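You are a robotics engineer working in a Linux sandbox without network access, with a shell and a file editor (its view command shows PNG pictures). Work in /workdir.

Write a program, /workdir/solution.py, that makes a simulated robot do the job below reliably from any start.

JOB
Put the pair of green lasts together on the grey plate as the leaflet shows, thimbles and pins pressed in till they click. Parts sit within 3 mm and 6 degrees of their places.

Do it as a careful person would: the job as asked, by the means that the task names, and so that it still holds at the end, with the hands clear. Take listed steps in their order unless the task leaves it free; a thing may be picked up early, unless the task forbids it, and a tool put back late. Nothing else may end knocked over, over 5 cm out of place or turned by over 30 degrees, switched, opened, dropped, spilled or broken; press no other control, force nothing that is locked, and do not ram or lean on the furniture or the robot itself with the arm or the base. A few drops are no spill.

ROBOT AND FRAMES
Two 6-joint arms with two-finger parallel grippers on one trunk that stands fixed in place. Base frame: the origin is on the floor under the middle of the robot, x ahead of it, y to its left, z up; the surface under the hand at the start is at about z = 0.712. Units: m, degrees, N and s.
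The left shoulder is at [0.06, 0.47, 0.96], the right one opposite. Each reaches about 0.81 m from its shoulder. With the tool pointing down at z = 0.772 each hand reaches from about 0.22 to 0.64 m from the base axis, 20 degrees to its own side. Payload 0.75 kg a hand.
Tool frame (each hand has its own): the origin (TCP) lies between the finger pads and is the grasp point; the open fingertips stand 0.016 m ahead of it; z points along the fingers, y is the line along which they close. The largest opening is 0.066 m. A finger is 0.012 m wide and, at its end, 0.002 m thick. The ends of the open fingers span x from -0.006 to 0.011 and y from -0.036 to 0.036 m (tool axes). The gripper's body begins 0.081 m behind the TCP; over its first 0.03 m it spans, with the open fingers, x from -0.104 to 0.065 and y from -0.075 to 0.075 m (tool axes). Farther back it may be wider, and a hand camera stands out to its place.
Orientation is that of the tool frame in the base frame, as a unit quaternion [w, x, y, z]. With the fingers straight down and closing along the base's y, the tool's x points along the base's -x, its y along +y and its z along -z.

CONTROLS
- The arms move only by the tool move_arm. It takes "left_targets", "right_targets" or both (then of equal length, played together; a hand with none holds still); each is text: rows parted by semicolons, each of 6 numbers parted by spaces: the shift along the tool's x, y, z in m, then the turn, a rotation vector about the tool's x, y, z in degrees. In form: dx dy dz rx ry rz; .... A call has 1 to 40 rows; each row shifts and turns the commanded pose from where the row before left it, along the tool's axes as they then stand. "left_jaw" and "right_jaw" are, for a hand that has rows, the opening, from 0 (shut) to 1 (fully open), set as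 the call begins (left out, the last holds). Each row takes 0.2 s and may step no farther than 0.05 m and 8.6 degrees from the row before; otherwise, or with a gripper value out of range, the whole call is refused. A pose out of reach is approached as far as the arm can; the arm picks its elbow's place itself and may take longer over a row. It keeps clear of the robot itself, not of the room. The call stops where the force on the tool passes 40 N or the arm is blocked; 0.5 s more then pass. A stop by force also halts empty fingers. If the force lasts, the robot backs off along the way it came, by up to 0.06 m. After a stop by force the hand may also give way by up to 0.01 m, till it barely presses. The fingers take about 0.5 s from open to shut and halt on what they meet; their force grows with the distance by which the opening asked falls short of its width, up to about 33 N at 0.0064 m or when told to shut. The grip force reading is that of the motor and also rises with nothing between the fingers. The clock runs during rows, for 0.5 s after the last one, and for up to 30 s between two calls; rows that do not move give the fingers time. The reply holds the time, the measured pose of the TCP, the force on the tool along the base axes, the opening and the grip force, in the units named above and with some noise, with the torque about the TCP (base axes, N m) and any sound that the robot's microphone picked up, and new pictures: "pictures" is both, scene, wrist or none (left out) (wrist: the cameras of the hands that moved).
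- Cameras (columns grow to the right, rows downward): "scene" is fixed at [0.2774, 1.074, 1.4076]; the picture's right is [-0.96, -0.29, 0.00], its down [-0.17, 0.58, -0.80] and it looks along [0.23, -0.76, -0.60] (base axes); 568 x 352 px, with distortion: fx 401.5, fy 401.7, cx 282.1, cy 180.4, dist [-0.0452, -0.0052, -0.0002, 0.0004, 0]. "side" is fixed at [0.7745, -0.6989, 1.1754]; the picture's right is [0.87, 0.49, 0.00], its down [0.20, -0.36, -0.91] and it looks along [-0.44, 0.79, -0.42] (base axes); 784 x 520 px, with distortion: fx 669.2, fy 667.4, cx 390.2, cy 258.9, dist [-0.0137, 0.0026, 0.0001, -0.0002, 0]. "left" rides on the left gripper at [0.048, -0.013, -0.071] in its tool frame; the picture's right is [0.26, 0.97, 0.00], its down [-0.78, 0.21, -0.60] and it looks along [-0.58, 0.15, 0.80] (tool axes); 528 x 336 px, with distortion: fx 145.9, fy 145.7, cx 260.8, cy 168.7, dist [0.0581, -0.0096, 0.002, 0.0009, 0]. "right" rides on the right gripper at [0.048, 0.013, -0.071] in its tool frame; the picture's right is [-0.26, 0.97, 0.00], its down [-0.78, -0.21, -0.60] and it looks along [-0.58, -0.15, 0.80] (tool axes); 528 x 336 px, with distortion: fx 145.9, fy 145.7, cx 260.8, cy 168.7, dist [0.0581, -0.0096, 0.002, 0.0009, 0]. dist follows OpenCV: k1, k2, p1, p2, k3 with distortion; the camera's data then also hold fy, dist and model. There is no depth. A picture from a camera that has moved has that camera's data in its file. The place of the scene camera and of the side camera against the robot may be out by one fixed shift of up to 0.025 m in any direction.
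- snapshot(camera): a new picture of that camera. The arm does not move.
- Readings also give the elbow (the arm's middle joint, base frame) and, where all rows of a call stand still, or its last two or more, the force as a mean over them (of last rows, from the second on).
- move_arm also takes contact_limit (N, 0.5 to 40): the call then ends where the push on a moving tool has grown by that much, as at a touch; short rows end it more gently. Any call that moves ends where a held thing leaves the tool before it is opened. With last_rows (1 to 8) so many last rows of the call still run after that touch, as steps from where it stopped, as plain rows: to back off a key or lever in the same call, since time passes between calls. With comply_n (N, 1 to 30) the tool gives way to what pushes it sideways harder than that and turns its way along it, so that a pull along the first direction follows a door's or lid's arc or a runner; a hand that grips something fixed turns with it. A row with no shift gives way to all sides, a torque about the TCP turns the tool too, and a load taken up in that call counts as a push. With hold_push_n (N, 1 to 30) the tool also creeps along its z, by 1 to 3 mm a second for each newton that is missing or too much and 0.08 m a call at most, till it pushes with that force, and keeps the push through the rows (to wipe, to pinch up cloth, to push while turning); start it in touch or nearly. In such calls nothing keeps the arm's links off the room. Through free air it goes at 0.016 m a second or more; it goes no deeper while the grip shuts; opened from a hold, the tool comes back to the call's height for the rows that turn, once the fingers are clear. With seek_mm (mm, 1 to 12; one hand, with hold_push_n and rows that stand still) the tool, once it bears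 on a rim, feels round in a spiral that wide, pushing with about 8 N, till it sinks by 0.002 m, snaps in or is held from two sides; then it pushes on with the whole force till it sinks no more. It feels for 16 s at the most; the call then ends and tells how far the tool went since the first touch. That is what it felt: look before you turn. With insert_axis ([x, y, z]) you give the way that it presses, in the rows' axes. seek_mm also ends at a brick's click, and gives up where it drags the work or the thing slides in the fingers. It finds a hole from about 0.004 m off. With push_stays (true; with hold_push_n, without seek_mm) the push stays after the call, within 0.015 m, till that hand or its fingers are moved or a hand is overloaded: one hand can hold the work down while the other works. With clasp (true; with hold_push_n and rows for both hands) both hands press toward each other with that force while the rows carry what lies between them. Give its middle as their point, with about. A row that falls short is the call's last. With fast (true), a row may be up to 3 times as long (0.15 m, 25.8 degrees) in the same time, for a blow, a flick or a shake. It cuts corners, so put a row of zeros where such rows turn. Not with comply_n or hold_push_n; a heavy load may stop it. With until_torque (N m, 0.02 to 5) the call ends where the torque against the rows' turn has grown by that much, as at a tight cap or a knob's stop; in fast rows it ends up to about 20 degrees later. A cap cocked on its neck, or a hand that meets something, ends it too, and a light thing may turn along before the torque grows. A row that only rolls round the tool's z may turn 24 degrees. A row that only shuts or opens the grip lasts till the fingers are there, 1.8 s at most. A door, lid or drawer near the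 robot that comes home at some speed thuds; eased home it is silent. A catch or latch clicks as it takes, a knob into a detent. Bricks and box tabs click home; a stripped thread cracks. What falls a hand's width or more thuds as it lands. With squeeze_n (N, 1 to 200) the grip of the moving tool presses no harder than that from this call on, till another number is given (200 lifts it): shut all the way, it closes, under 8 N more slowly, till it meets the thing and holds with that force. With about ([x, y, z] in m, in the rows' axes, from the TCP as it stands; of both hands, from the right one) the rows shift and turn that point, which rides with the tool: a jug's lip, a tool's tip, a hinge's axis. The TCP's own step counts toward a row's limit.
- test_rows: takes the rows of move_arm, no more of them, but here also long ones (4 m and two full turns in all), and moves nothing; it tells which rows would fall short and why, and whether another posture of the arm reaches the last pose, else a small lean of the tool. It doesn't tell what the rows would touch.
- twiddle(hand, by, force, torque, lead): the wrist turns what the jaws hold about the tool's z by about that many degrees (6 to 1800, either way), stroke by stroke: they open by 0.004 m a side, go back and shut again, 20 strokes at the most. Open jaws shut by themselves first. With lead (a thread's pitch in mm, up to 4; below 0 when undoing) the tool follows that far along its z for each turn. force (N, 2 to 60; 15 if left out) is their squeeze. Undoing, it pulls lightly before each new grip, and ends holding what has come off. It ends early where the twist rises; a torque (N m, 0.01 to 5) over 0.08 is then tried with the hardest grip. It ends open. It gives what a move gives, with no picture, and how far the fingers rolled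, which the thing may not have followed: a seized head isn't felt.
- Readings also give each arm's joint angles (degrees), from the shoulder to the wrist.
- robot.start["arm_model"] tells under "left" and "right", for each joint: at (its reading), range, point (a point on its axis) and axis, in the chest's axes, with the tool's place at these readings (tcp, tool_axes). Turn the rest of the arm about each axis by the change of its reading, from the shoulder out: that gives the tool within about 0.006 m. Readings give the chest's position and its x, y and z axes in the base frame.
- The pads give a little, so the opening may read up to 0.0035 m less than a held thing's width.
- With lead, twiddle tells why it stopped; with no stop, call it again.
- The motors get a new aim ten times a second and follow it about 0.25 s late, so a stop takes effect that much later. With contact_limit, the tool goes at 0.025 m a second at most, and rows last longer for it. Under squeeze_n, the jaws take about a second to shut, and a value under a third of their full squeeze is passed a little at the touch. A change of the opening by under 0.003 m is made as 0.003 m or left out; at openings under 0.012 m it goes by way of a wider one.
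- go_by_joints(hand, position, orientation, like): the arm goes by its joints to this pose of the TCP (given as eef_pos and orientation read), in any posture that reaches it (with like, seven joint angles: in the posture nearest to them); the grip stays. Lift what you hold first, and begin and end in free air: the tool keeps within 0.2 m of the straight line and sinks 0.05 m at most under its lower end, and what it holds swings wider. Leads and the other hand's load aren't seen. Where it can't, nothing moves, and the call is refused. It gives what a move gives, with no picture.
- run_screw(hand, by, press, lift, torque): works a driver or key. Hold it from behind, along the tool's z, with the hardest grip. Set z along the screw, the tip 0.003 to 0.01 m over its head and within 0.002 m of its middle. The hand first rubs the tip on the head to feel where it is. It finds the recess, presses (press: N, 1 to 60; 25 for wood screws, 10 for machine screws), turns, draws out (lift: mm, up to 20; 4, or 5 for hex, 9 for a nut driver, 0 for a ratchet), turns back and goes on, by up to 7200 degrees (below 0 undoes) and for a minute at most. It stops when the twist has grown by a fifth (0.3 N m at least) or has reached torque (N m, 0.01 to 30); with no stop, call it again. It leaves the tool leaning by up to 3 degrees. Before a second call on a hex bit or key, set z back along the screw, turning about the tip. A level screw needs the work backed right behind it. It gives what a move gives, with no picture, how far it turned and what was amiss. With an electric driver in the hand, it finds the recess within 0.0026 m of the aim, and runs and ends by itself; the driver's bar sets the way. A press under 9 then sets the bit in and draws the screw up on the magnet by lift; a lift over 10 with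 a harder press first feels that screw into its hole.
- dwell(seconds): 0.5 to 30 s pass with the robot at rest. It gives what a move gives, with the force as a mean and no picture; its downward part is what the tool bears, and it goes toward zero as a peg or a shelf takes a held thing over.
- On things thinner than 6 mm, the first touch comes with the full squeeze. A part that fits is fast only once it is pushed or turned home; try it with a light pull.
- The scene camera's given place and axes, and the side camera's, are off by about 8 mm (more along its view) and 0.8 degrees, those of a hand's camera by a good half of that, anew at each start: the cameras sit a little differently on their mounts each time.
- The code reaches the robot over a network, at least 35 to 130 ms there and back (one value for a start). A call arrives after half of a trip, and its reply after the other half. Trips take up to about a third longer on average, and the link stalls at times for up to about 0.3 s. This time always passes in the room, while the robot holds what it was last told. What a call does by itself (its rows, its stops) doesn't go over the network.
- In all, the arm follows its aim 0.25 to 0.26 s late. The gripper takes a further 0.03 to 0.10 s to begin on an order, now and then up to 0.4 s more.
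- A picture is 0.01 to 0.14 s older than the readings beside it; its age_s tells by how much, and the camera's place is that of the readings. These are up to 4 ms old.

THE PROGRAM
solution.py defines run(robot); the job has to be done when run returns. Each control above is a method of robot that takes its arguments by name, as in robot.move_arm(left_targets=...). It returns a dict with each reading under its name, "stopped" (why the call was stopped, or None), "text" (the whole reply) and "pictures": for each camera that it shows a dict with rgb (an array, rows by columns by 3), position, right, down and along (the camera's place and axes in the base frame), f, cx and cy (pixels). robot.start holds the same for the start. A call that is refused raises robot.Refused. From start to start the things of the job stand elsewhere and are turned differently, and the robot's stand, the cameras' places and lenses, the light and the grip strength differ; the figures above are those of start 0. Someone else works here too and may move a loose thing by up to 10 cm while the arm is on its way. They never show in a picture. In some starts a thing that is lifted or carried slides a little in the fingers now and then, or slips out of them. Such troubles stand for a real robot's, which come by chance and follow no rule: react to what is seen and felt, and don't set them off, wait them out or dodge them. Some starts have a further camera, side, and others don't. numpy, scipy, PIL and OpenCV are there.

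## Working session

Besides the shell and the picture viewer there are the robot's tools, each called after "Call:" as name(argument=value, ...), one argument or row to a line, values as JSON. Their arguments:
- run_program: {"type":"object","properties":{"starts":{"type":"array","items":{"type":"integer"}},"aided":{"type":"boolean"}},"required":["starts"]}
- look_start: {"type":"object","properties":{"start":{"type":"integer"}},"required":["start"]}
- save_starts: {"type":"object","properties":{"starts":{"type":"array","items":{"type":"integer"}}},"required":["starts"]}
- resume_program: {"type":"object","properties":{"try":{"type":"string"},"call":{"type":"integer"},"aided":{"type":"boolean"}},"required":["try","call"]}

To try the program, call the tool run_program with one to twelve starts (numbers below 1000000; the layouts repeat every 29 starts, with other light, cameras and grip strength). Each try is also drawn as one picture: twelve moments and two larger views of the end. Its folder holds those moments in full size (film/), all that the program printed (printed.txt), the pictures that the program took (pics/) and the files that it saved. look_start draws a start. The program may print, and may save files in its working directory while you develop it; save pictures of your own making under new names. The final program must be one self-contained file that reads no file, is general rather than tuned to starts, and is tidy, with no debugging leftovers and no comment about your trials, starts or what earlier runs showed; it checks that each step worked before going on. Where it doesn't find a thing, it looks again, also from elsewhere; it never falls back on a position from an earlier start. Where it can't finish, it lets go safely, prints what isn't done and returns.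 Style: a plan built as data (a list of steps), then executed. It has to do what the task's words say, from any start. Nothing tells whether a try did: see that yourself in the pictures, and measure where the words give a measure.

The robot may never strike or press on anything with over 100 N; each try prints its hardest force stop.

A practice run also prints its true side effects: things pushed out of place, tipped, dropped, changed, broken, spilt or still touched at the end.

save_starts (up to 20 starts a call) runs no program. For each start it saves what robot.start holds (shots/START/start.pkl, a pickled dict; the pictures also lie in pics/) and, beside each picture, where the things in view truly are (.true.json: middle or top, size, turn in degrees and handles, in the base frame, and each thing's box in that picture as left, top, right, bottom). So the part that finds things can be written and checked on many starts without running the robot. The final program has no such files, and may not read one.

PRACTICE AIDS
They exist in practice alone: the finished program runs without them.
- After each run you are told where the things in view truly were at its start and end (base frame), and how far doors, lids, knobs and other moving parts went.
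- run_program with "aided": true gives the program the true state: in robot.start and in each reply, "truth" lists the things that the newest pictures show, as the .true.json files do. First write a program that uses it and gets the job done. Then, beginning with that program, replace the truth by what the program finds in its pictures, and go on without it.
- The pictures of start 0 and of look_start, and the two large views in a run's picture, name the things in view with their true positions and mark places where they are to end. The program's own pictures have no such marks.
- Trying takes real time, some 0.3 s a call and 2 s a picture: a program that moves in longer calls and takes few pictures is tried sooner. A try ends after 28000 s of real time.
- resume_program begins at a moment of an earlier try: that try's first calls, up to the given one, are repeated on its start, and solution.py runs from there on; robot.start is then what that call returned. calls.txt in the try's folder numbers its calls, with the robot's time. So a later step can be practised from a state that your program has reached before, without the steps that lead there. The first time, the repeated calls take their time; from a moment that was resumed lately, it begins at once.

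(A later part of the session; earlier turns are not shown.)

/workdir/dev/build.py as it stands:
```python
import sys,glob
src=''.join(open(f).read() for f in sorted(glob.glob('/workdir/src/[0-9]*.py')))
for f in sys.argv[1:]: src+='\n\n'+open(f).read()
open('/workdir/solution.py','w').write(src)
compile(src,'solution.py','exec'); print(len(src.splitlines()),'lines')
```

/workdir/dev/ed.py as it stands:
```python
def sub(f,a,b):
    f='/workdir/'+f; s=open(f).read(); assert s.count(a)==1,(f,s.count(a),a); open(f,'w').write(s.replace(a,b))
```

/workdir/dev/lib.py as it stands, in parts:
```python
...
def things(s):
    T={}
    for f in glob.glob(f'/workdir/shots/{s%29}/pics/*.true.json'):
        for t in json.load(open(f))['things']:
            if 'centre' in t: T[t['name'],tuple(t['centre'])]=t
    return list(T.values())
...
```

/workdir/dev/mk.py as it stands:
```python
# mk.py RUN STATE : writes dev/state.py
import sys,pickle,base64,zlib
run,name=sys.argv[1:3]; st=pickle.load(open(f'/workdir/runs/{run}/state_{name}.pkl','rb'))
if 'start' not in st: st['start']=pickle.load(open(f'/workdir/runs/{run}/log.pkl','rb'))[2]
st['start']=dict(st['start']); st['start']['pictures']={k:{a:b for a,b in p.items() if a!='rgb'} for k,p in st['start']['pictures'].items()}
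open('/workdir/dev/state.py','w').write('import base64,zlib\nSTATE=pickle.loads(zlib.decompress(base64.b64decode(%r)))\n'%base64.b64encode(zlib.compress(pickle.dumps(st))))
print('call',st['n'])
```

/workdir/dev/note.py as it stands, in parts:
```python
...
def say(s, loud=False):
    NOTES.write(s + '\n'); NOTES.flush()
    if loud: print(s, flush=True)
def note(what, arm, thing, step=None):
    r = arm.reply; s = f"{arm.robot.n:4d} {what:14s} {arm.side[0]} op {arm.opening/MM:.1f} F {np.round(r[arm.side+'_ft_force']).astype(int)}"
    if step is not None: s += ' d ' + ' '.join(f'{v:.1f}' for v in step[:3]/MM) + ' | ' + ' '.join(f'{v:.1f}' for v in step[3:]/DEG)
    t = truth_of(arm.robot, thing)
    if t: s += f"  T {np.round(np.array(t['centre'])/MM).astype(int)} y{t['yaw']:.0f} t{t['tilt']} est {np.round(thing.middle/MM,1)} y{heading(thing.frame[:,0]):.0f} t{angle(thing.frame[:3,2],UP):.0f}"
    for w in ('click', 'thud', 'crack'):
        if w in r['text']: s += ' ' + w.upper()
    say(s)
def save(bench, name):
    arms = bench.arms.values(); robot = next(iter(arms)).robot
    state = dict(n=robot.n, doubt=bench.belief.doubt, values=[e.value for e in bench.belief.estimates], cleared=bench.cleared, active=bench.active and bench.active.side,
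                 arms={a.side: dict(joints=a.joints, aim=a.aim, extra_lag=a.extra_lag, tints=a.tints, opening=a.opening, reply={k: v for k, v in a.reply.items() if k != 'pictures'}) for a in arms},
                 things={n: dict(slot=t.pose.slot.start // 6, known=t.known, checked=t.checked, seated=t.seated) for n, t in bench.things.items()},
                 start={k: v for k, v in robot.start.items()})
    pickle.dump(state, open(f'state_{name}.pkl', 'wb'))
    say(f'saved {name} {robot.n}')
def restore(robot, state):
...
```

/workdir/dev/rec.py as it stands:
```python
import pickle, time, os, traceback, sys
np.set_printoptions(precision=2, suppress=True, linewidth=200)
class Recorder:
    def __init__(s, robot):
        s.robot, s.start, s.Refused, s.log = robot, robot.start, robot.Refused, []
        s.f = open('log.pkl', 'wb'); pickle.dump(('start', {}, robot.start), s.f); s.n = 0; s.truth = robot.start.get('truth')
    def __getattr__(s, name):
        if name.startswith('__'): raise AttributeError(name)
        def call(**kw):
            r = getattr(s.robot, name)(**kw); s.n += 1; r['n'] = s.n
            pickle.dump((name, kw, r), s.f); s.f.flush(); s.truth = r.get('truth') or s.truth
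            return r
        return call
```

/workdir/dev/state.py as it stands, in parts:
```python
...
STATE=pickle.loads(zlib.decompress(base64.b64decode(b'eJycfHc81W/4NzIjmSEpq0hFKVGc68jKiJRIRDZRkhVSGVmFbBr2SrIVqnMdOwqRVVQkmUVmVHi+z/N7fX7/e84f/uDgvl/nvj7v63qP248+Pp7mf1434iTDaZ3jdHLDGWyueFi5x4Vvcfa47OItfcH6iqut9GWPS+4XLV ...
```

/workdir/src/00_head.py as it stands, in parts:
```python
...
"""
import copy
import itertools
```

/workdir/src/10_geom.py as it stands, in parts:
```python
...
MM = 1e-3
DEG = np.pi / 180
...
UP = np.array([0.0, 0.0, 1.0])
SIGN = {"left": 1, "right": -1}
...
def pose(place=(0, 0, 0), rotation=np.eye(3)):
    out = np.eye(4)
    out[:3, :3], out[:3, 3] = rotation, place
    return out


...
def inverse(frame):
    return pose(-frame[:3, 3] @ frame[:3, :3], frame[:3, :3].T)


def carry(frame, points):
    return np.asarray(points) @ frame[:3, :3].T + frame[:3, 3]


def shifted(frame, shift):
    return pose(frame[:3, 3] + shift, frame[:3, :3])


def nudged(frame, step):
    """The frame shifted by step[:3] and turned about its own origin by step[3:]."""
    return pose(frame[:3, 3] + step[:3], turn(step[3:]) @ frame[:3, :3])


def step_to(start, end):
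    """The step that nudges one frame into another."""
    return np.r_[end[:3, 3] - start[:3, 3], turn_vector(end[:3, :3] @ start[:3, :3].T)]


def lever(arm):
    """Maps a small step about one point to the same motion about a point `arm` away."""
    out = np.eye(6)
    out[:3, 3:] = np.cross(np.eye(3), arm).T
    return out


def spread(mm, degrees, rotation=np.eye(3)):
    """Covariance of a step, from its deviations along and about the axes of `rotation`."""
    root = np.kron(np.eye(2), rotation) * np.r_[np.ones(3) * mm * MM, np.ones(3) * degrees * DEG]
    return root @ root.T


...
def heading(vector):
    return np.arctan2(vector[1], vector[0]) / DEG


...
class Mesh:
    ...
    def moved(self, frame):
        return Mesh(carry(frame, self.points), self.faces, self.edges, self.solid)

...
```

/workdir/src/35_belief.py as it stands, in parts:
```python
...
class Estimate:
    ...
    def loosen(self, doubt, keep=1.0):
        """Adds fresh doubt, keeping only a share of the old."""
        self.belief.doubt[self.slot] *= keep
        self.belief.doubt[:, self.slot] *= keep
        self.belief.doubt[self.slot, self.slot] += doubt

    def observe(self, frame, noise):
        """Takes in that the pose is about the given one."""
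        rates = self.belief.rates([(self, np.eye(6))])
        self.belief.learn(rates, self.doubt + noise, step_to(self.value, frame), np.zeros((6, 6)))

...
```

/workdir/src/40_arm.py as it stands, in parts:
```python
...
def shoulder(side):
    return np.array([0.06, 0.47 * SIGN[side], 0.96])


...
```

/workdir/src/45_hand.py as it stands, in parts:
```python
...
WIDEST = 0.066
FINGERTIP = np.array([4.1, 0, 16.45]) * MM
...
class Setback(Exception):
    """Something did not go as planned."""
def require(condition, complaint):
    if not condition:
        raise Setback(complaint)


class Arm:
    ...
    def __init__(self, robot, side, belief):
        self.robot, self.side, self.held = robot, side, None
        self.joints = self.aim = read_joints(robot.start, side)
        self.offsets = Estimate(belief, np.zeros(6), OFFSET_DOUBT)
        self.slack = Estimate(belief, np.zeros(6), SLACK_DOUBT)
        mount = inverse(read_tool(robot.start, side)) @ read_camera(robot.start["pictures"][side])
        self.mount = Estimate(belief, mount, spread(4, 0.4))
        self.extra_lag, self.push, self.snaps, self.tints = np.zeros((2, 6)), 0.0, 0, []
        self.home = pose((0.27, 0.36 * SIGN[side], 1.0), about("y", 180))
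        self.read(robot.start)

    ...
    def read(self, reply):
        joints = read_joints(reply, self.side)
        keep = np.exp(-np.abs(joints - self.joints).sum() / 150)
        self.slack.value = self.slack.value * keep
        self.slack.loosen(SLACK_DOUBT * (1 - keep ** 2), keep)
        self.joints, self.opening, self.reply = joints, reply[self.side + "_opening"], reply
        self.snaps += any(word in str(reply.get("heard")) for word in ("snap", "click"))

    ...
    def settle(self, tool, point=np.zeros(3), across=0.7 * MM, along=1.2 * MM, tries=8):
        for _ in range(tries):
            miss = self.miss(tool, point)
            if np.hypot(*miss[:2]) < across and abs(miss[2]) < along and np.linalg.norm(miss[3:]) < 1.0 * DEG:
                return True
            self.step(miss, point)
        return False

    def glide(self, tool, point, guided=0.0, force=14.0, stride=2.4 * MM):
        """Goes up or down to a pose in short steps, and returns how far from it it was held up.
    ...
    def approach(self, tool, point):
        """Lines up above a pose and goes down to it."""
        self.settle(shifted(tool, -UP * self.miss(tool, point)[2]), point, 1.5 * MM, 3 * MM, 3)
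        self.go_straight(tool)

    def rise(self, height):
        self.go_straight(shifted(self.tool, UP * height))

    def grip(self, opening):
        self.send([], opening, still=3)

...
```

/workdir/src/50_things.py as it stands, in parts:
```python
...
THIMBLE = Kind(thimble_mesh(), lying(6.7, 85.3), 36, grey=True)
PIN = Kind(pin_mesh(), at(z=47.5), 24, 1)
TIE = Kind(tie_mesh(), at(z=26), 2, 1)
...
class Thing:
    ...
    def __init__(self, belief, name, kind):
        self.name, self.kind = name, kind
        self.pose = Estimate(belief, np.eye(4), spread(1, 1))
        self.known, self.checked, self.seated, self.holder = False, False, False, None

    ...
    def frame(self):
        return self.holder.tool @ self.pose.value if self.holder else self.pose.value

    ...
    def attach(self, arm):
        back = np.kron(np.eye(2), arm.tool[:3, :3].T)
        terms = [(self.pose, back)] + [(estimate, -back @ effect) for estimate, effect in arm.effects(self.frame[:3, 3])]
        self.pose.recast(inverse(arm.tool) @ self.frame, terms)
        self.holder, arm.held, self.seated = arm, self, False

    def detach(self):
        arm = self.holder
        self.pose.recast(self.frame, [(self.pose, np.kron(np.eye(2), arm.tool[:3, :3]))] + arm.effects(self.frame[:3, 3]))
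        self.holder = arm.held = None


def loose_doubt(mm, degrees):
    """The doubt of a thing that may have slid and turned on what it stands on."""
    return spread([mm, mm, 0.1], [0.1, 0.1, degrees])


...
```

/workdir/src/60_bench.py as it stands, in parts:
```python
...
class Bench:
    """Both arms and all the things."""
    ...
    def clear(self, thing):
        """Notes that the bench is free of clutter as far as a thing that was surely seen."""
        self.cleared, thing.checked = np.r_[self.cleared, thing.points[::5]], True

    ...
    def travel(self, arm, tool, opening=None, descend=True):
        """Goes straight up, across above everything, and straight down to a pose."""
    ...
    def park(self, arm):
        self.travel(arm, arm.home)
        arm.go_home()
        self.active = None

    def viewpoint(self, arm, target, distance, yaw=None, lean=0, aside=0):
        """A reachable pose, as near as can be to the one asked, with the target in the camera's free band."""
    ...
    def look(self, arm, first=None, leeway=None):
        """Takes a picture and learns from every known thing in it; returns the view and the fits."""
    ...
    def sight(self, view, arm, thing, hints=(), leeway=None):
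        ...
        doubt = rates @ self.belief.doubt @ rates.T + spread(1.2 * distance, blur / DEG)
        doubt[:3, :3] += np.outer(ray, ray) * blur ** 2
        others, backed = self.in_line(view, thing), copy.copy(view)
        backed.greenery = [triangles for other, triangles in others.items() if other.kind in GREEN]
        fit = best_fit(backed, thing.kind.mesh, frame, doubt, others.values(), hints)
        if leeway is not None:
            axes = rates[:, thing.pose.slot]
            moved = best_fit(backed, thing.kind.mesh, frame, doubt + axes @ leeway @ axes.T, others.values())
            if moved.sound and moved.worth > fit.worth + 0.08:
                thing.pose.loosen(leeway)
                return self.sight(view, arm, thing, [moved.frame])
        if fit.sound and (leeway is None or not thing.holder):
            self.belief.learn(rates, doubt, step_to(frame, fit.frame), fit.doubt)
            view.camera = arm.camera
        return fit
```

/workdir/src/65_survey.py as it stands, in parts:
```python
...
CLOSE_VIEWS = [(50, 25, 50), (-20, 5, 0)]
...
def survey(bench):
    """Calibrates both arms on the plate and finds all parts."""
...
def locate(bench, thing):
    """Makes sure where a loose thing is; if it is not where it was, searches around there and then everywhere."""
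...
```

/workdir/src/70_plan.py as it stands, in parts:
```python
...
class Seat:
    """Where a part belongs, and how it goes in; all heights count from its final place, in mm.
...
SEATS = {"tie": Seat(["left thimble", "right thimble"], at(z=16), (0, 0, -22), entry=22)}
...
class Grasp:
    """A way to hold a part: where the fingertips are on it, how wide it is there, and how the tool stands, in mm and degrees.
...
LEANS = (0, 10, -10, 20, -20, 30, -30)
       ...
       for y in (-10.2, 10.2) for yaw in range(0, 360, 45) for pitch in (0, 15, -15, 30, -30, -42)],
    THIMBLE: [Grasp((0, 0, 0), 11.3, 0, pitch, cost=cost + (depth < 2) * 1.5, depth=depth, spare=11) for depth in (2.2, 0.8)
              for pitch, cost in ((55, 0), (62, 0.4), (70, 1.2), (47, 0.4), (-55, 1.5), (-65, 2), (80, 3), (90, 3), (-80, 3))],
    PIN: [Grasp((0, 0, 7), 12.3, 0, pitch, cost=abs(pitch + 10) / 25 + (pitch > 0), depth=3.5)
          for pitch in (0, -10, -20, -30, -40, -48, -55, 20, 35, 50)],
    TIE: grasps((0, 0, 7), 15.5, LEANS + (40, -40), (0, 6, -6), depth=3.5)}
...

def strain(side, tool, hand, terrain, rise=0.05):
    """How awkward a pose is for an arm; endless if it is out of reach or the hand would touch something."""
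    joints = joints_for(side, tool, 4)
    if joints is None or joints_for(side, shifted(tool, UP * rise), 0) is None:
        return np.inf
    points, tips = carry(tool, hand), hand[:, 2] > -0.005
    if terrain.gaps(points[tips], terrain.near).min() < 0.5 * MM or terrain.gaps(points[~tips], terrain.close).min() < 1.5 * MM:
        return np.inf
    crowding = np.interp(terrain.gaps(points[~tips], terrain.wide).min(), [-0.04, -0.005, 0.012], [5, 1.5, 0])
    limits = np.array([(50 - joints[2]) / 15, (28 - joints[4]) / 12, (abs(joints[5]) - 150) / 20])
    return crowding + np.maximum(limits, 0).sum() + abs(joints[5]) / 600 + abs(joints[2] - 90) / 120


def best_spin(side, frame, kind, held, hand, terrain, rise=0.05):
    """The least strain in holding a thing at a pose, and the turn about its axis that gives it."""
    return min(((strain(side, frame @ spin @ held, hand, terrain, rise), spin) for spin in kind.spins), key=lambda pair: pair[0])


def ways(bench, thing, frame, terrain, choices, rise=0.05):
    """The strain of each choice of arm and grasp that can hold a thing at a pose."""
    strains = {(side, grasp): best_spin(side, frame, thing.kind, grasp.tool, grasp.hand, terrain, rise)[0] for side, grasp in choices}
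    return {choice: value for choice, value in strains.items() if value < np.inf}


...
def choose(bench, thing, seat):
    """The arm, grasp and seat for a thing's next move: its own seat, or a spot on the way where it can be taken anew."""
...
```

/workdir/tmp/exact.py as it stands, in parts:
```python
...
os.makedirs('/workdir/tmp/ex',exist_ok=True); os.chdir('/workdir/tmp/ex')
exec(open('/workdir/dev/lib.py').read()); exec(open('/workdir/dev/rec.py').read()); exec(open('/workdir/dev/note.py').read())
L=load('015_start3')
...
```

View /workdir/tmp/g.png

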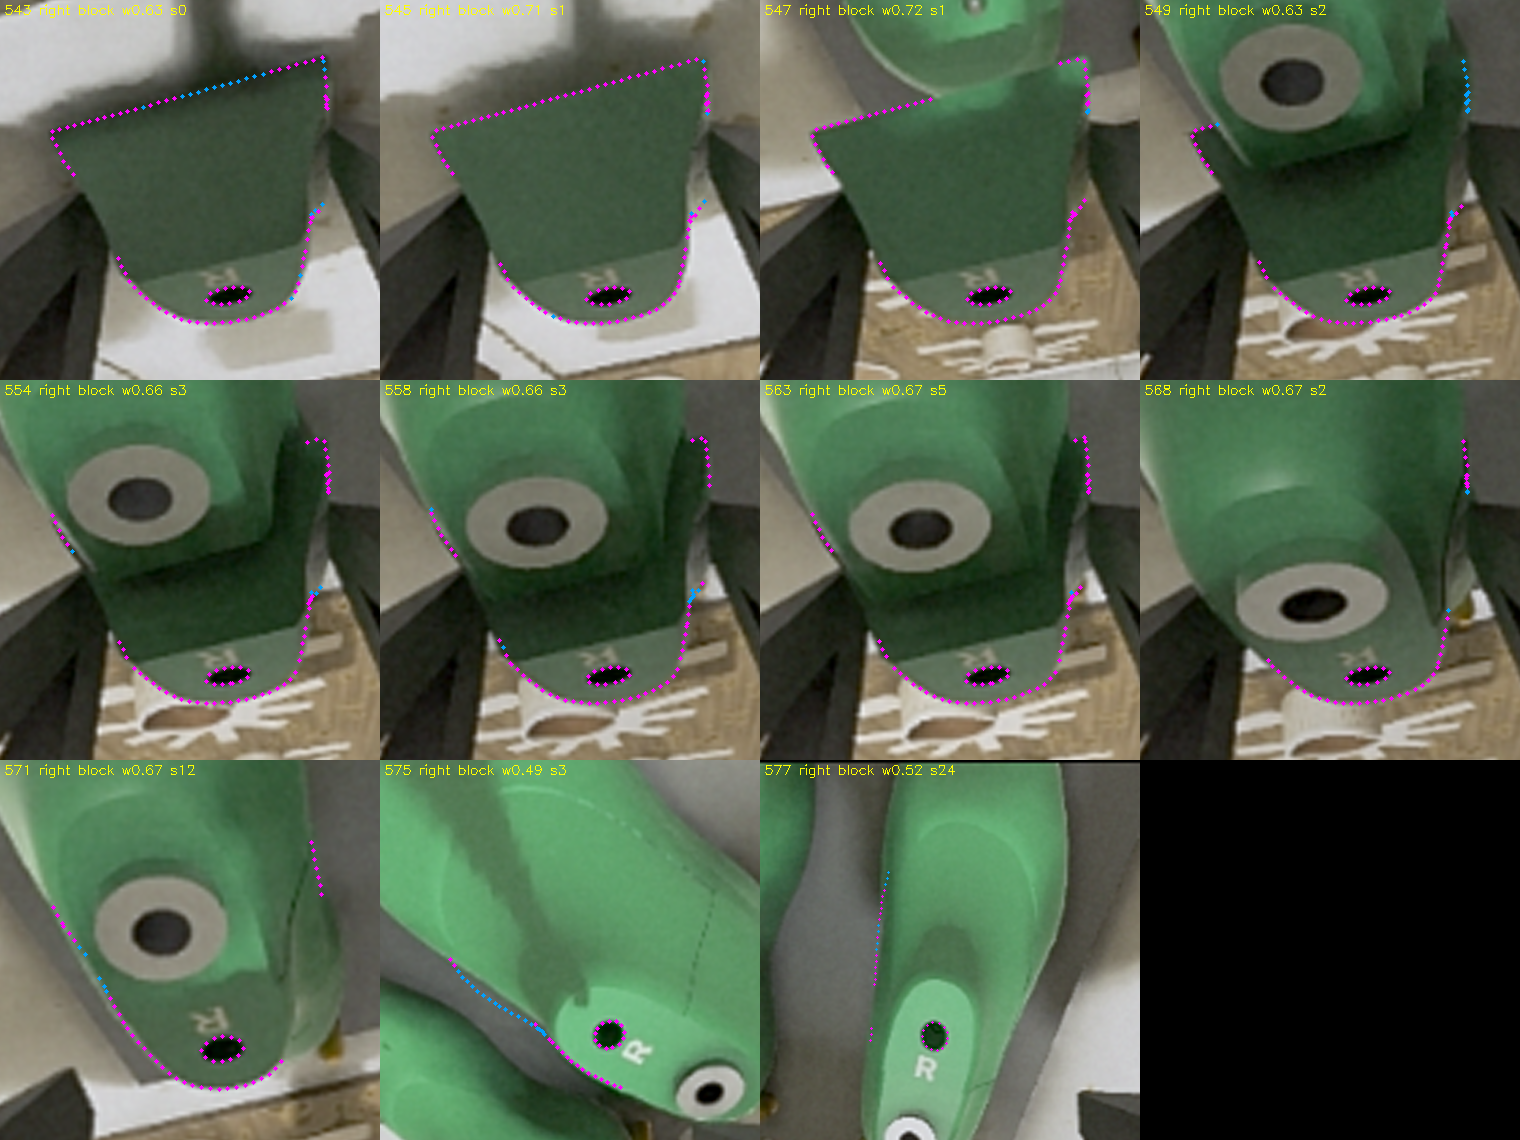

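```bash
cd /workdir && python3 - <<'E'
exec(open('/workdir/dev/ed.py').read())
sub('src/60_bench.py','if moved.sound and moved.worth > fit.worth + 0.08:','if moved.sound and min(moved.worth - fit.worth, moved.quality - fit.quality) > 0.07:')
sub('src/70_plan.py','''def strain(''','''PRESSES = {kind: [Grasp((0, 0, top), 0, 0, pitch, cost=abs(pitch) / 10, spare=opening) for pitch in LEANS]
           for kind, top, opening in ((THIMBLE, 16, 7), (PIN, 15, 0))}


def strain(''')
s=open('src/70_plan.py').read().replace('spare=11)\n\n\nPRESSES','spare=11)\nPRESSES'); open('src/70_plan.py','w').write(s)
sub('src/45_hand.py','''        self.robot, self.side, self.held = robot, side, None''','''        self.robot, self.side, self.held, self.grasp = robot, side, None, None''')
E
cat > src/80_work.py <<'E'


# ---------------------------------------------------------------- picking and placing

# Where a part is tried when it does not go in where its seat is seen, in mm.
TRIALS = [(0, 0), (0, 0), (1.2, 0), (-1.2, 0), (0, 1.2), (0, -1.2)]


def sees(bench, arm, thing, leeway=None):
    fit = bench.look(arm, thing, leeway)[1].get(thing)
    return fit is not None and fit.sound


def about_pads(arm, mm, degrees):
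    """The doubt of a held thing that may slide and turn about the place where the fingers touch it."""
    carried = lever(arm.held.pose.value[:3, 3] - arm.grasp.pad)
    return carried @ spread(mm, degrees) @ carried.T


def grips(arm):
    return max(arm.grasp.width - 7 * MM, 1.2 * MM) < arm.opening < arm.grasp.width + 4 * MM


def watch(bench, arm):
    """Makes sure that the held thing is still in the fingers, and learns how it may have slid."""
    play = arm.grasp.play + 1
    seen = any(sees(bench, arm, arm.held, about_pads(arm, [3 * k, 0.5, 3 * k], [play, 8 * k, play])) for k in (1, 2.5))
    require(grips(arm), f"the {arm.held.name} has left the fingers")
    return seen


def pick(bench, arm, thing, grasp):
    """Takes a thing in a grasp and lifts it clear."""
    spin = best_spin(arm.side, thing.frame, thing.kind, grasp.tool, grasp.hand, bench.terrain(without=thing))[1]

    def goal(height):
        return shifted(thing.frame @ spin @ grasp.tool, UP * height)

    bench.travel(arm, goal(0.02), grasp.opening, descend=False)
    for height in (0.03, 5 * MM):
        require(sees(bench, arm, thing, loose_doubt(3, 6)), f"the {thing.name} is not where it was")
        arm.approach(goal(height), grasp.pad)
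    require(sees(bench, arm, thing, loose_doubt(3, 6)), f"the {thing.name} is not between the fingers")
    arm.settle(goal(0), grasp.pad, 0.9 * MM, 0.8 * MM, 6)
    note("at grasp", arm, thing, arm.miss(goal(0), grasp.pad))
    arm.grasp, thing.origin = grasp, thing.frame
    arm.grip(min(grasp.width + 3 * MM, grasp.opening))
    arm.grip(0)
    require(grips(arm), f"the fingers have missed the {thing.name}")
    thing.pose.loosen(spread([1.5, 1.5, 0.3], [1, 1, 4]))
    thing.attach(arm)
    thing.pose.observe(inverse(spin @ grasp.tool), about_pads(arm, [20, 35 * grasp.width + 0.1, 20], [grasp.play, 30, grasp.play]))
    sees(bench, arm, thing)
    note("in hand", arm, thing, step_to(inverse(spin @ grasp.tool), thing.pose.value))
    if thing.kind in (PIN, TIE):
        require(arm.glide(shifted(arm.tool, UP * 0.02), grasp.pad, 0.03, 30, 4 * MM) < 5 * MM, f"the {thing.name} is stuck")
    arm.rise(0.02)
    watch(bench, arm)
    note("lifted", arm, thing, step_to(inverse(spin @ grasp.tool), thing.pose.value))


def place(bench, arm, seat):
    """Brings the held thing into a seat and lets it go."""
    thing, depth = arm.held, seat.entry - seat.release
    spin = best_spin(arm.side, shifted(seat.frame(bench), UP * seat.release), thing.kind, inverse(thing.pose.value),
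                     arm.grasp.hand, bench.terrain(), depth + 0.02)[1]

    def goal(height, aside=np.zeros(3)):
        return shifted(seat.frame(bench) @ pose(aside) @ spin @ inverse(thing.pose.value), UP * height)

    def tip():
        return carry(thing.pose.value, seat.tip)

    bench.travel(arm, goal(seat.entry + 0.012, seat.aside), descend=False)
    for height in (0.012, 4 * MM):
        watch(bench, arm)
        arm.approach(goal(seat.entry + height, seat.aside), tip())
    for trial in TRIALS:
        aside = np.r_[trial, 0] * MM
        for _ in range(3):
            seen = watch(bench, arm)
            miss = arm.miss(goal(seat.entry + 2.5 * MM, aside), tip())
            note(f"hover {seen}", arm, thing, miss)
            arm.settle(goal(seat.entry + 2.5 * MM, aside), tip(), 0.7 * MM, 1.5 * MM, 6)
            if np.hypot(*miss[:2]) < 2 * MM:
                break
        short = arm.glide(goal(seat.release - 0.5 * MM, aside), tip(), depth - 2 * MM)
        note(f"down, short {short / MM:.1f}", arm, thing, arm.miss(goal(seat.release), tip()))
        if short < max(3.5 * MM, depth - 5 * MM) or not seat.bases:
            return let_go(arm)
        arm.rise(short + 3.5 * MM - depth)
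    raise Setback(f"the {thing.name} does not go in")


def let_go(arm):
    opening = min(arm.grasp.width + 8 * MM, arm.grasp.opening)
    arm.held.detach()
    arm.grip(opening)
    arm.rise(0.03)


def measure(bench, arm, thing, seat, ways):
    """Looks at a thing that was just let go, and returns how far it is from its seat, in mm and degrees."""
    fall = min(seat.error(bench, thing)[2], 0)
    thing.pose.loosen(spread([1, 1, 1 - fall / MM / 2], MM / thing.kind.radius / DEG))
    thing.pose.value = shifted(thing.frame, UP * fall * 0.7)
    seen = sees(bench, arm, thing, spread(3, 6))
    for yaw, lean, aside in ways if seen else CLOSE_VIEWS:
        tool = bench.viewpoint(arm, thing.middle, 0.1 + thing.kind.radius, heading(thing.middle - shoulder(arm.side)) + yaw, lean, aside)
        if tool is not None:
            bench.travel(arm, tool, WIDEST)
            seen = sees(bench, arm, thing, spread(3, 6))
    note(f"measured {seen}", arm, thing, seat.error(bench, thing))
    require(seen, f"the {thing.name} is not seen in its place")
    return misfit(bench, thing, seat)


def misfit(bench, thing, seat):
    """How far a thing is off its seat: sideways and upward in mm, tilted and turned in degrees."""
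    error = seat.error(bench, thing)
    return np.array([np.hypot(*error[:2]) / MM, -error[2] / MM, np.hypot(*error[3:5]) / DEG, abs(error[5]) / DEG])


def trust_seat(bench, thing, seat):
    """Takes in that a thing stands level on its seat."""
    thing.pose.loosen(spread([0, 0, 0.5], [0.5, 0.5, 0]))
    thing.pose.observe(nudged(thing.frame, seat.error(bench, thing)), spread([3, 3, 0.1], [0.1, 0.1, 3]))


def recover(bench):
    """After a setback, puts back whatever is in the hand and takes the arm to its resting pose."""
    arm = bench.active
    if arm is None:
        return
    thing = arm.held
    if thing and grips(arm):
        entry = SEATS[thing.name].entry if thing.kind in (PIN, TIE) else 0
        try:
            arm.rise(0.015)
            place(bench, arm, Seat([], thing.origin, SEATS[thing.name].tip / MM, entry / MM))
        except Setback as setback:
            print(setback)
    if arm.held:
        thing.detach()
    arm.grip(np.clip(arm.opening + 8 * MM, 0.02, WIDEST))
    bench.park(arm)


# ---------------------------------------------------------------- the steps of the job

def fit(bench, thing, attempt):
    """Moves a part to its seat, or to a spot from which it can be taken there. Tells whether it now sits."""
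    seat = SEATS[thing.name]
    if not thing.measured:
        locate(bench, thing)
    thing.measured = False
    arm, grasp, target = choose(bench, thing, seat)
    note(f"== {thing.name} cost {thing.cost:.1f} {'seat' if target is seat else 'relay'}", arm, thing)
    pick(bench, arm, thing, grasp)
    place(bench, arm, target)
    if target is not seat:
        return False
    loose = thing.kind in PRESSES
    off = measure(bench, arm, thing, seat, CLOSE_VIEWS[:2 * (not loose)])
    limits = [3.5, 45, 12, 180] if loose else [2.3, 1.5, 2.4, 4] if attempt < 3 else [3, 2.5, 5, 6]
    thing.seated = bool((off < limits).all())
    thing.measured = not thing.seated
    if thing.seated and not loose:
        trust_seat(bench, thing, seat)
    return thing.seated


def press(bench, thing, attempt):
    """Pushes a thimble or a pin home with the fingertips. Tells whether it has clicked."""
    seat, terrain = SEATS[thing.name], bench.terrain(without=thing)
    if not thing.seated and not fit(bench, thing, attempt):
        return False
    strains = ways(bench, thing, seat.frame(bench), terrain, list(itertools.product(SIGN, PRESSES[thing.kind])), 0.04)
    require(strains, f"no hand can press the {thing.name}")
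    side, touch = min(strains, key=lambda choice: strains[choice] + choice[1].cost)
    arm, spin = bench.arms[side], best_spin(side, seat.frame(bench), thing.kind, touch.tool, touch.hand, terrain, 0.04)[1]

    def goal(height):
        return shifted(seat.frame(bench) @ spin @ touch.tool, UP * height - seat.error(bench, thing)[:3] * [1, 1, 0])

    def proud():
        return max(-seat.error(bench, thing)[2], 0)

    bench.travel(arm, goal(proud() + 0.015), touch.opening)
    seen = sees(bench, arm, thing, spread([2, 2, 6], 4))
    arm.approach(goal(proud() + 4 * MM), FINGERTIP)
    thing.seated = sees(bench, arm, thing) or seen
    require(thing.seated, f"the {thing.name} is not in its hole")
    arm.settle(goal(proud() + 3 * MM), FINGERTIP, 0.7 * MM, 1.5 * MM, 5)
    snaps = arm.snaps
    note("press", arm, thing, arm.miss(goal(0), FINGERTIP))
    with contextlib.suppress(Setback):
        arm.glide(goal(-6 * MM), FINGERTIP, 0.06, 36, 3 * MM)
    note(f"pressed {arm.snaps - snaps}", arm, thing, arm.miss(goal(0), FINGERTIP))
    left = -arm.miss(goal(0), FINGERTIP)[2]
    arm.rise(0.025)
    thing.pose.loosen(spread([0.5, 0.5, 1], 1))
    thing.pose.value = shifted(thing.frame, UP * (np.clip(left, 0, proud()) - proud()))
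    clicked = arm.snaps > snaps
    if clicked:
        trust_seat(bench, thing, seat)
    return clicked or attempt >= 2 and measure(bench, arm, thing, seat, CLOSE_VIEWS)[1] < 1.5
E
cat > src/90_run.py <<'E'


# ---------------------------------------------------------------- the job

PLAN = [
    (fit, "left heel plate"), (fit, "right heel plate"),
    (fit, "left body"), (fit, "right body"),
    (fit, "left thimble"), (press, "left thimble"), (fit, "right thimble"), (press, "right thimble"),
    (fit, "left block"), (fit, "right block"),
    (fit, "left pin"), (press, "left pin"), (fit, "right pin"), (press, "right pin"),
    (fit, "tie")]
ATTEMPTS = 9


def carry_out(bench, action, name):
    """Repeats a step till it is done, recovering from setbacks; tells whether it was."""
    for attempt in range(ATTEMPTS):
        try:
            if action(bench, bench.things[name], attempt):
                return True
        except Setback as setback:
            print(f"{action.__name__} {name}: {setback}")
            say(f"!!!! {setback}")
            recover(bench)
    return False


def work(bench, steps):
    while steps and carry_out(bench, *steps[0]):
        save(bench, str(len(PLAN) - len(steps) + 1))
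        steps.pop(0)
    recover(bench)
    for action, name in steps:
        print(f"Not done: {action.__name__} the {name}")
E
cat > dev/m1.py <<'E'
def run(robot):
    robot = Recorder(robot)
    try:
        if 'STATE' in globals(): b = restore(robot, STATE); steps = PLAN[STATE['step']:]
        else: b = Bench(robot); survey(b); save(b, '0'); steps = PLAN[:]
        work(b, steps[:globals().get('LIMIT')])
    except Exception:
        say(traceback.format_exc(), True)
E
python3 - <<'E'
exec(open('/workdir/dev/ed.py').read())
sub('src/00_head.py','import copy\n','import contextlib\nimport copy\n')
sub('src/50_things.py','''        self.known, self.checked, self.seated, self.holder = False, False, False, None''','''        self.known = self.checked = self.measured = self.seated = False
        self.holder = self.origin = None''')
sub('dev/note.py',"""    for w in ('click', 'thud', 'crack'):
        if w in r['text']: s += ' ' + w.upper()
""","""    if r.get('heard'): s += ' ' + str(r['heard']).upper()
""")
sub('dev/note.py',"aim=a.aim,","aim=a.aim, push=a.push,")
sub('dev/mk.py',"st['start']=dict(st['start'])","st['step']=int(sys.argv[3] if len(sys.argv)>3 else name); st['start']=dict(st['start'])")
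sub('dev/rec.py',"            return r\n","            if r.get('heard') or r.get('stopped'): say(f\"{s.n:4d} ** heard {r.get('heard')} stopped {r.get('stopped')}\")\n            return r\n")
E
python3 dev/mk.py 016_start3 block 10; python3 dev/build.py dev/rec.py dev/note.py dev/state.py dev/m1.py; head -3 runs/016_start3/calls.txt; tail -2 runs/016_start3/calls.txt
```

```text
call 577
1783 lines
1 1.5 s go_by_joints
2 3.4 s go_by_joints
3 12.1 s move_arm
823 1621.8 s move_arm
824 1622.7 s go_by_joints
```

```bash
cd /workdir && cat > dev/lint.py <<'E'
import ast,builtins,symtable,sys,re
src=open('/workdir/solution.py').read(); top=symtable.symtable(src,'s','exec')
defined={s.get_name() for s in top.get_symbols() if s.is_assigned() or s.is_imported() or s.is_namespace()}|set(dir(builtins)); used=set()
def walk(t):
    for s in t.get_symbols():
        if s.is_referenced() and (s.is_global() or t is top):
            used.add(s.get_name())
            if s.get_name() not in defined: print('undefined',s.get_name(),'in',t.get_name())
    for c in t.get_children(): walk(c)
walk(top)
print('unused',sorted(defined-used-set(dir(builtins))))
attrs={n.attr for n in ast.walk(ast.parse(src)) if isinstance(n,ast.Attribute) and isinstance(n.ctx,ast.Load)}
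for n in ast.walk(ast.parse(src)):
    if isinstance(n,ast.ClassDef):
        for m in n.body:
            if isinstance(m,ast.FunctionDef) and not m.name.startswith('__') and m.name not in attrs: print('unused method',n.name,m.name)
    if isinstance(n,ast.Attribute) and isinstance(n.ctx,ast.Store) and n.attr not in attrs: print('unread attribute',n.attr)
print('longest line',max(map(len,src.splitlines())))
E
python3 dev/build.py dev/rec.py dev/note.py dev/m1.py; python3 dev/lint.py
```

```text
1779 lines
undefined STATE in run
unused ['opening', 'os', 'run', 'sys', 'time', 'top']
unread attribute trust
unread attribute share
unread attribute line
unread attribute low
longest line 214
```

Call:
run_program(
  starts=[58,60,62,63,64,66,67,68,69,70,72,73],
  aided=true,
)

```text
start 58: the program ran to its end; ended at 1410 s after 596 calls; force stops 0; side effects: none; picture: runs/017_start58/film.png
truly, at the start (base frame, m): heel plate middle [0.535, 0.26, 0.718], turned 24.0 degrees; left last body middle [0.449, 0.161, 0.744], turned 1.0 degrees; left instep block middle [0.445, 0.239, 0.727], turned 3.0 degrees; heel plate middle [0.333, -0.005, 0.718], turned -8.0 degrees; right last body middle [0.422, -0.118, 0.744], turned 1.0 degrees; right instep block middle [0.457, -0.199, 0.727], turned 1.0 degrees; pair tie middle [0.4, 0.308, 0.734], turned -2.0 degrees; steel thimble middle [0.533, -0.179, 0.719], turned 14.0 degrees; brass pin middle [0.437, -0.306, 0.745], turned -101.0 degrees; steel thimble middle [0.324, -0.207, 0.719], turned 143.0 degrees; brass pin middle [0.48, -0.314, 0.745], turned -101.0 degrees; tie rest middle [0.4, 0.308, 0.723], turned -2.0 degrees; pairing plate middle [0.454, 0.02, 0.727], turned -90.0 degrees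; heel strap middle [0.356, 0.404, 0.765], turned to 0.0 degrees (shut 0.0, open 150.0); pin rack middle [0.459, -0.31, 0.723], turned -101.0 degrees; right shoe last middle [0.407, 0.403, 0.748], turned -2.0 degrees
truly, at the end (base frame, m): heel plate middle [0.402, 0.063, 0.73], turned 2.0 degrees; left last body middle [0.452, 0.063, 0.757], turned 1.0 degrees; left instep block middle [0.445, 0.239, 0.727], turned 3.0 degrees; heel plate middle [0.403, -0.023, 0.728], turned 1.0 degrees; right last body middle [0.422, -0.118, 0.744], turned 1.0 degrees; right instep block middle [0.457, -0.199, 0.727], turned 1.0 degrees; pair tie middle [0.4, 0.308, 0.734], turned -2.0 degrees; steel thimble middle [0.533, -0.179, 0.719], turned 14.0 degrees; brass pin middle [0.437, -0.306, 0.745], turned -101.0 degrees; steel thimble middle [0.324, -0.207, 0.719], turned 143.0 degrees; brass pin middle [0.48, -0.314, 0.745], turned -101.0 degrees; heel strap middle [0.356, 0.404, 0.765], turned to 0.0 degrees (shut 0.0, open 150.0); heel strap middle [0.356, 0.485, 0.765], turned to 0.0 degrees (shut 0.0, open 150.0); right shoe last middle [0.407, 0.403, 0.748], turned -2.0 degrees; tie rest middle [0.4, 0.308, 0.723], turned -2.0 degrees; right lasted sandal middle [0.407, 0.401, 0.747], turned -2.0 degrees
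truly, parts that move: heel strap turns from 0 (shut) to 150 (open) degrees: 0 at the start, 0 to 0 on the way, 0 at the end; heel strap turns from 0 (shut) to 150 (open) degrees: 0 at the start, 0 to 0 on the way, 0 at the end; heel strap turns from 0 (shut) to 150 (open) degrees: 0 at the start, 0 to 0 on the way, 0 at the end
fit left body: the left arm was stopped: stopped in row 5 (left hand): the held thing left the tool; the commanded pose is now the measured one
fit left body: the left body is not in sight
fit left body: the left body is not in sight
fit left body: the left body is not in sight
fit left body: the left body is not in sight
fit left body: the left body is not in sight
fit left body: the left body is not in sight
fit left body: the left body is not in sight
Not done: fit the left body
Not done: fit the right body
Not done: fit the left thimble
Not done: press the left thimble
Not done: fit the right thimble
Not done: press the right thimble
Not done: fit the left block
Not done: fit the right block
Not done: fit the left pin
Not done: press the left pin
Not done: fit the right pin
Not done: press the right pin
Not done: fit the tie

start 60: the program ran to its end; ended at 1720 s after 803 calls; force stops 1, the hardest at 40 N; side effects: none; picture: runs/017_start60/film.png
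truly, at the start (base frame, m): heel plate middle [0.432, 0.351, 0.718], turned -136.0 degrees; left last body middle [0.442, 0.272, 0.744], turned -6.0 degrees; left instep block middle [0.347, 0.371, 0.727], turned 10.0 degrees; heel plate middle [0.383, -0.284, 0.718], turned 112.0 degrees; right last body middle [0.486, -0.062, 0.743], turned 95.0 degrees; right instep block middle [0.395, -0.085, 0.727], turned 14.0 degrees; pair tie middle [0.466, 0.409, 0.734], turned 5.0 degrees; steel thimble middle [0.485, -0.239, 0.719], turned -80.0 degrees; brass pin middle [0.451, -0.18, 0.745], turned -85.0 degrees; steel thimble middle [0.373, -0.01, 0.719], turned 120.0 degrees; brass pin middle [0.494, -0.177, 0.745], turned -85.0 degrees; tie rest middle [0.466, 0.409, 0.723], turned 5.0 degrees; heel strap middle [0.356, 0.504, 0.765], turned to 0.0 degrees (shut 0.0, open 150.0); pin rack middle [0.473, -0.178, 0.723], turned -85.0 degrees; pairing plate middle [0.454, 0.12, 0.727], turned -90.0 degrees; right shoe last middle [0.407, 0.503, 0.748], turned -2.0 degrees
truly, at the end (base frame, m): heel plate middle [0.403, 0.162, 0.728], turned 1.0 degrees; left last body middle [0.453, 0.16, 0.756], turned -1.0 degrees; left instep block middle [0.463, 0.16, 0.771], turned 0.0 degrees; heel plate middle [0.403, 0.076, 0.728], turned 0.0 degrees; right last body middle [0.454, 0.079, 0.756], turned 2.0 degrees; right instep block middle [0.395, -0.085, 0.727], turned 14.0 degrees; pair tie middle [0.466, 0.409, 0.734], turned 5.0 degrees; steel thimble middle [0.413, 0.161, 0.774], turned 180.0 degrees; brass pin middle [0.451, -0.18, 0.745], turned -85.0 degrees; steel thimble middle [0.413, 0.076, 0.774], turned -155.0 degrees; brass pin middle [0.494, -0.177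, 0.745], turned -85.0 degrees; heel strap middle [0.356, 0.504, 0.765], turned to 0.0 degrees (shut 0.0, open 150.0); right shoe last middle [0.407, 0.503, 0.748], turned -2.0 degrees; heel strap middle [0.356, 0.585, 0.765], turned to 0.0 degrees (shut 0.0, open 150.0); right lasted sandal middle [0.407, 0.501, 0.747], turned -2.0 degrees; tie rest middle [0.466, 0.409, 0.723], turned 5.0 degrees
truly, parts that move: heel strap turns from 0 (shut) to 150 (open) degrees: 0 at the start, 0 to 0 on the way, 0 at the end; heel strap turns from 0 (shut) to 150 (open) degrees: 0 at the start, 0 to 0 on the way, 0 at the end; heel strap turns from 0 (shut) to 150 (open) degrees: 0 at the start, 0 to 0 on the way, 0 at the end; heel strap turns from 0 (shut) to 150 (open) degrees: 0 at the start, 0 to 0 on the way, 0 at the end
fit left block: the left block has left the fingers
fit left block: the left arm was stopped: stopped in row 1 (left hand): the held thing left the tool; the commanded pose is now the measured one
fit left block: the left arm was stopped: stopped in row 1 (left hand): the held thing left the tool; the commanded pose is now the measured one
fit left block: the left block has left the fingers
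fit left block: the left arm was stopped: stopped in row 2 (left hand): the force on the tool passed its limit at 40 N (the readings are from after the stop); the commanded pose is now the measured one
fit left block: the left arm was stopped: stopped in row 5 (left hand): the held thing left the tool; the commanded pose is now the measured one
fit left block: the left arm was stopped: stopped in row 1 (left hand): the held thing left the tool; the commanded pose is now the measured one
fit left block: the left block is not in sight
fit left block: the left block is not in sight
Not done: fit the left block
Not done: fit the right block
Not done: fit the left pin
Not done: press the left pin
Not done: fit the right pin
Not done: press the right pin
Not done: fit the tie

start 62: the program ran to its end; ended at 1117 s after 549 calls; force stops 0; side effects: none; picture: runs/017_start62/film.png
truly, at the start (base frame, m): heel plate middle [0.37, 0.257, 0.718], turned -9.0 degrees; left last body middle [0.301, 0.176, 0.744], turned 4.0 degrees; left instep block middle [0.295, 0.276, 0.727], turned 18.0 degrees; heel plate middle [0.265, -0.109, 0.718], turned 165.0 degrees; right last body middle [0.389, -0.143, 0.743], turned -1.0 degrees; right instep block middle [0.424, -0.38, 0.727], turned -14.0 degrees; pair tie middle [0.415, 0.331, 0.734], turned 0.0 degrees; steel thimble middle [0.252, -0.21, 0.719], turned 169.0 degrees; brass pin middle [0.332, -0.275, 0.745], turned -90.0 degrees; steel thimble middle [0.35, -0.219, 0.719], turned 159.0 degrees; brass pin middle [0.376, -0.275, 0.745], turned -90.0 degrees; pin rack middle [0.354, -0.275, 0.723], turned -90.0 degrees; pairing plate middle [0.354, 0.02, 0.727], turned -90.0 degrees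; sandal upper middle [0.59, -0.07, 0.723], its own corners [[0.538, -0.156, 0.719], [0.665, -0.119, 0.719], [0.665, -0.021, 0.719], [0.523, 0.017, 0.719]], 100% lying open; right insole middle [0.58, -0.23, 0.72], turned 0.0 degrees; tie rest middle [0.415, 0.331, 0.723], turned 0.0 degrees
truly, at the end (base frame, m): heel plate middle [0.304, 0.062, 0.728], turned 0.0 degrees; left last body middle [0.355, 0.061, 0.756], turned 1.0 degrees; left instep block middle [0.364, 0.063, 0.771], turned 1.0 degrees; heel plate middle [0.303, -0.024, 0.728], turned 0.0 degrees; right last body middle [0.353, -0.023, 0.756], turned 0.0 degrees; right instep block middle [0.364, -0.024, 0.779], turned 0.0 degrees; pair tie middle [0.415, 0.331, 0.734], turned 0.0 degrees; steel thimble middle [0.314, 0.062, 0.774], turned -63.0 degrees; brass pin middle [0.332, -0.275, 0.745], turned -90.0 degrees; steel thimble middle [0.312, -0.024, 0.774], turned -60.0 degrees; brass pin middle [0.376, -0.275, 0.745], turned -90.0 degrees; pairing plate middle [0.354, 0.02, 0.727], turned -90.0 degrees; heel strap middle [0.256, 0.404, 0.765], turned to 0.0 degrees (shut 0.0, open 150.0); sandal upper middle [0.59, -0.07, 0.723], its own corners [[0.538, -0.156, 0.719], [0.665, -0.119, 0.719], [0.665, -0.021, 0.719], [0.523, 0.017, 0.719]], 100% lying open; right shoe last middle [0.307, 0.403, 0.748], turned -2.0 degrees; heel strap middle [0.256, 0.485, 0.765], turned to 0.0 degrees (shut 0.0, open 150.0)
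truly, parts that move: heel strap turns from 0 (shut) to 150 (open) degrees: 0 at the start, 0 to 0 on the way, 0 at the end; heel strap turns from 0 (shut) to 150 (open) degrees: 0 at the start, 0 to 0 on the way, 0 at the end; heel strap turns from 0 (shut) to 150 (open) degrees: 0 at the start, 0 to 0 on the way, 0 at the end; heel strap turns from 0 (shut) to 150 (open) degrees: 0 at the start, 0 to 0 on the way, 0 at the end
fit left block: the left arm was stopped: stopped in row 5 (left hand): the held thing left the tool; the commanded pose is now the measured one
fit left block: the left arm was stopped: stopped in row 5 (left hand): the held thing left the tool; the commanded pose is now the measured one
fit right block: the right arm was stopped: stopped in row 5 (right hand): the held thing left the tool; the commanded pose is now the measured one
fit right block: the right block has left the fingers
Traceback (most recent call last):
  File "solution.py", line 1690, in carry_out
    if action(bench, bench.things[name], attempt):
       ~~~~~~^^^^^^^^^^^^^^^^^^^^^^^^^^^^^^^^^^^^
  File "solution.py", line 1624, in fit
    place(bench, arm, target)
    ~~~~~^^^^^^^^^^^^^^^^^^^^
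  File "solution.py", line 1545, in place
    seen = watch(bench, arm)
  File "solution.py", line 1492, in watch
    require(grips(arm), f"the {arm.held.name} has left the fingers")
    ~~~~~~~^^^^^^^^^^^^^^^^^^^^^^^^^^^^^^^^^^^^^^^^^^^^^^^^^^^^^^^^^
  File "solution.py", line 695, in require
    raise Setback(complaint)
<run_path>.Setback: the right block has left the fingers

During handling of the above exception, another exception occurred:

Traceback (most recent call last):
  File "solution.py", line 1777, in run
    work(b, steps[:globals().get('LIMIT')])
    ~~~~^^^^^^^^^^^^^^^^^^^^^^^^^^^^^^^^^^^
  File "solution.py", line 1700, in work
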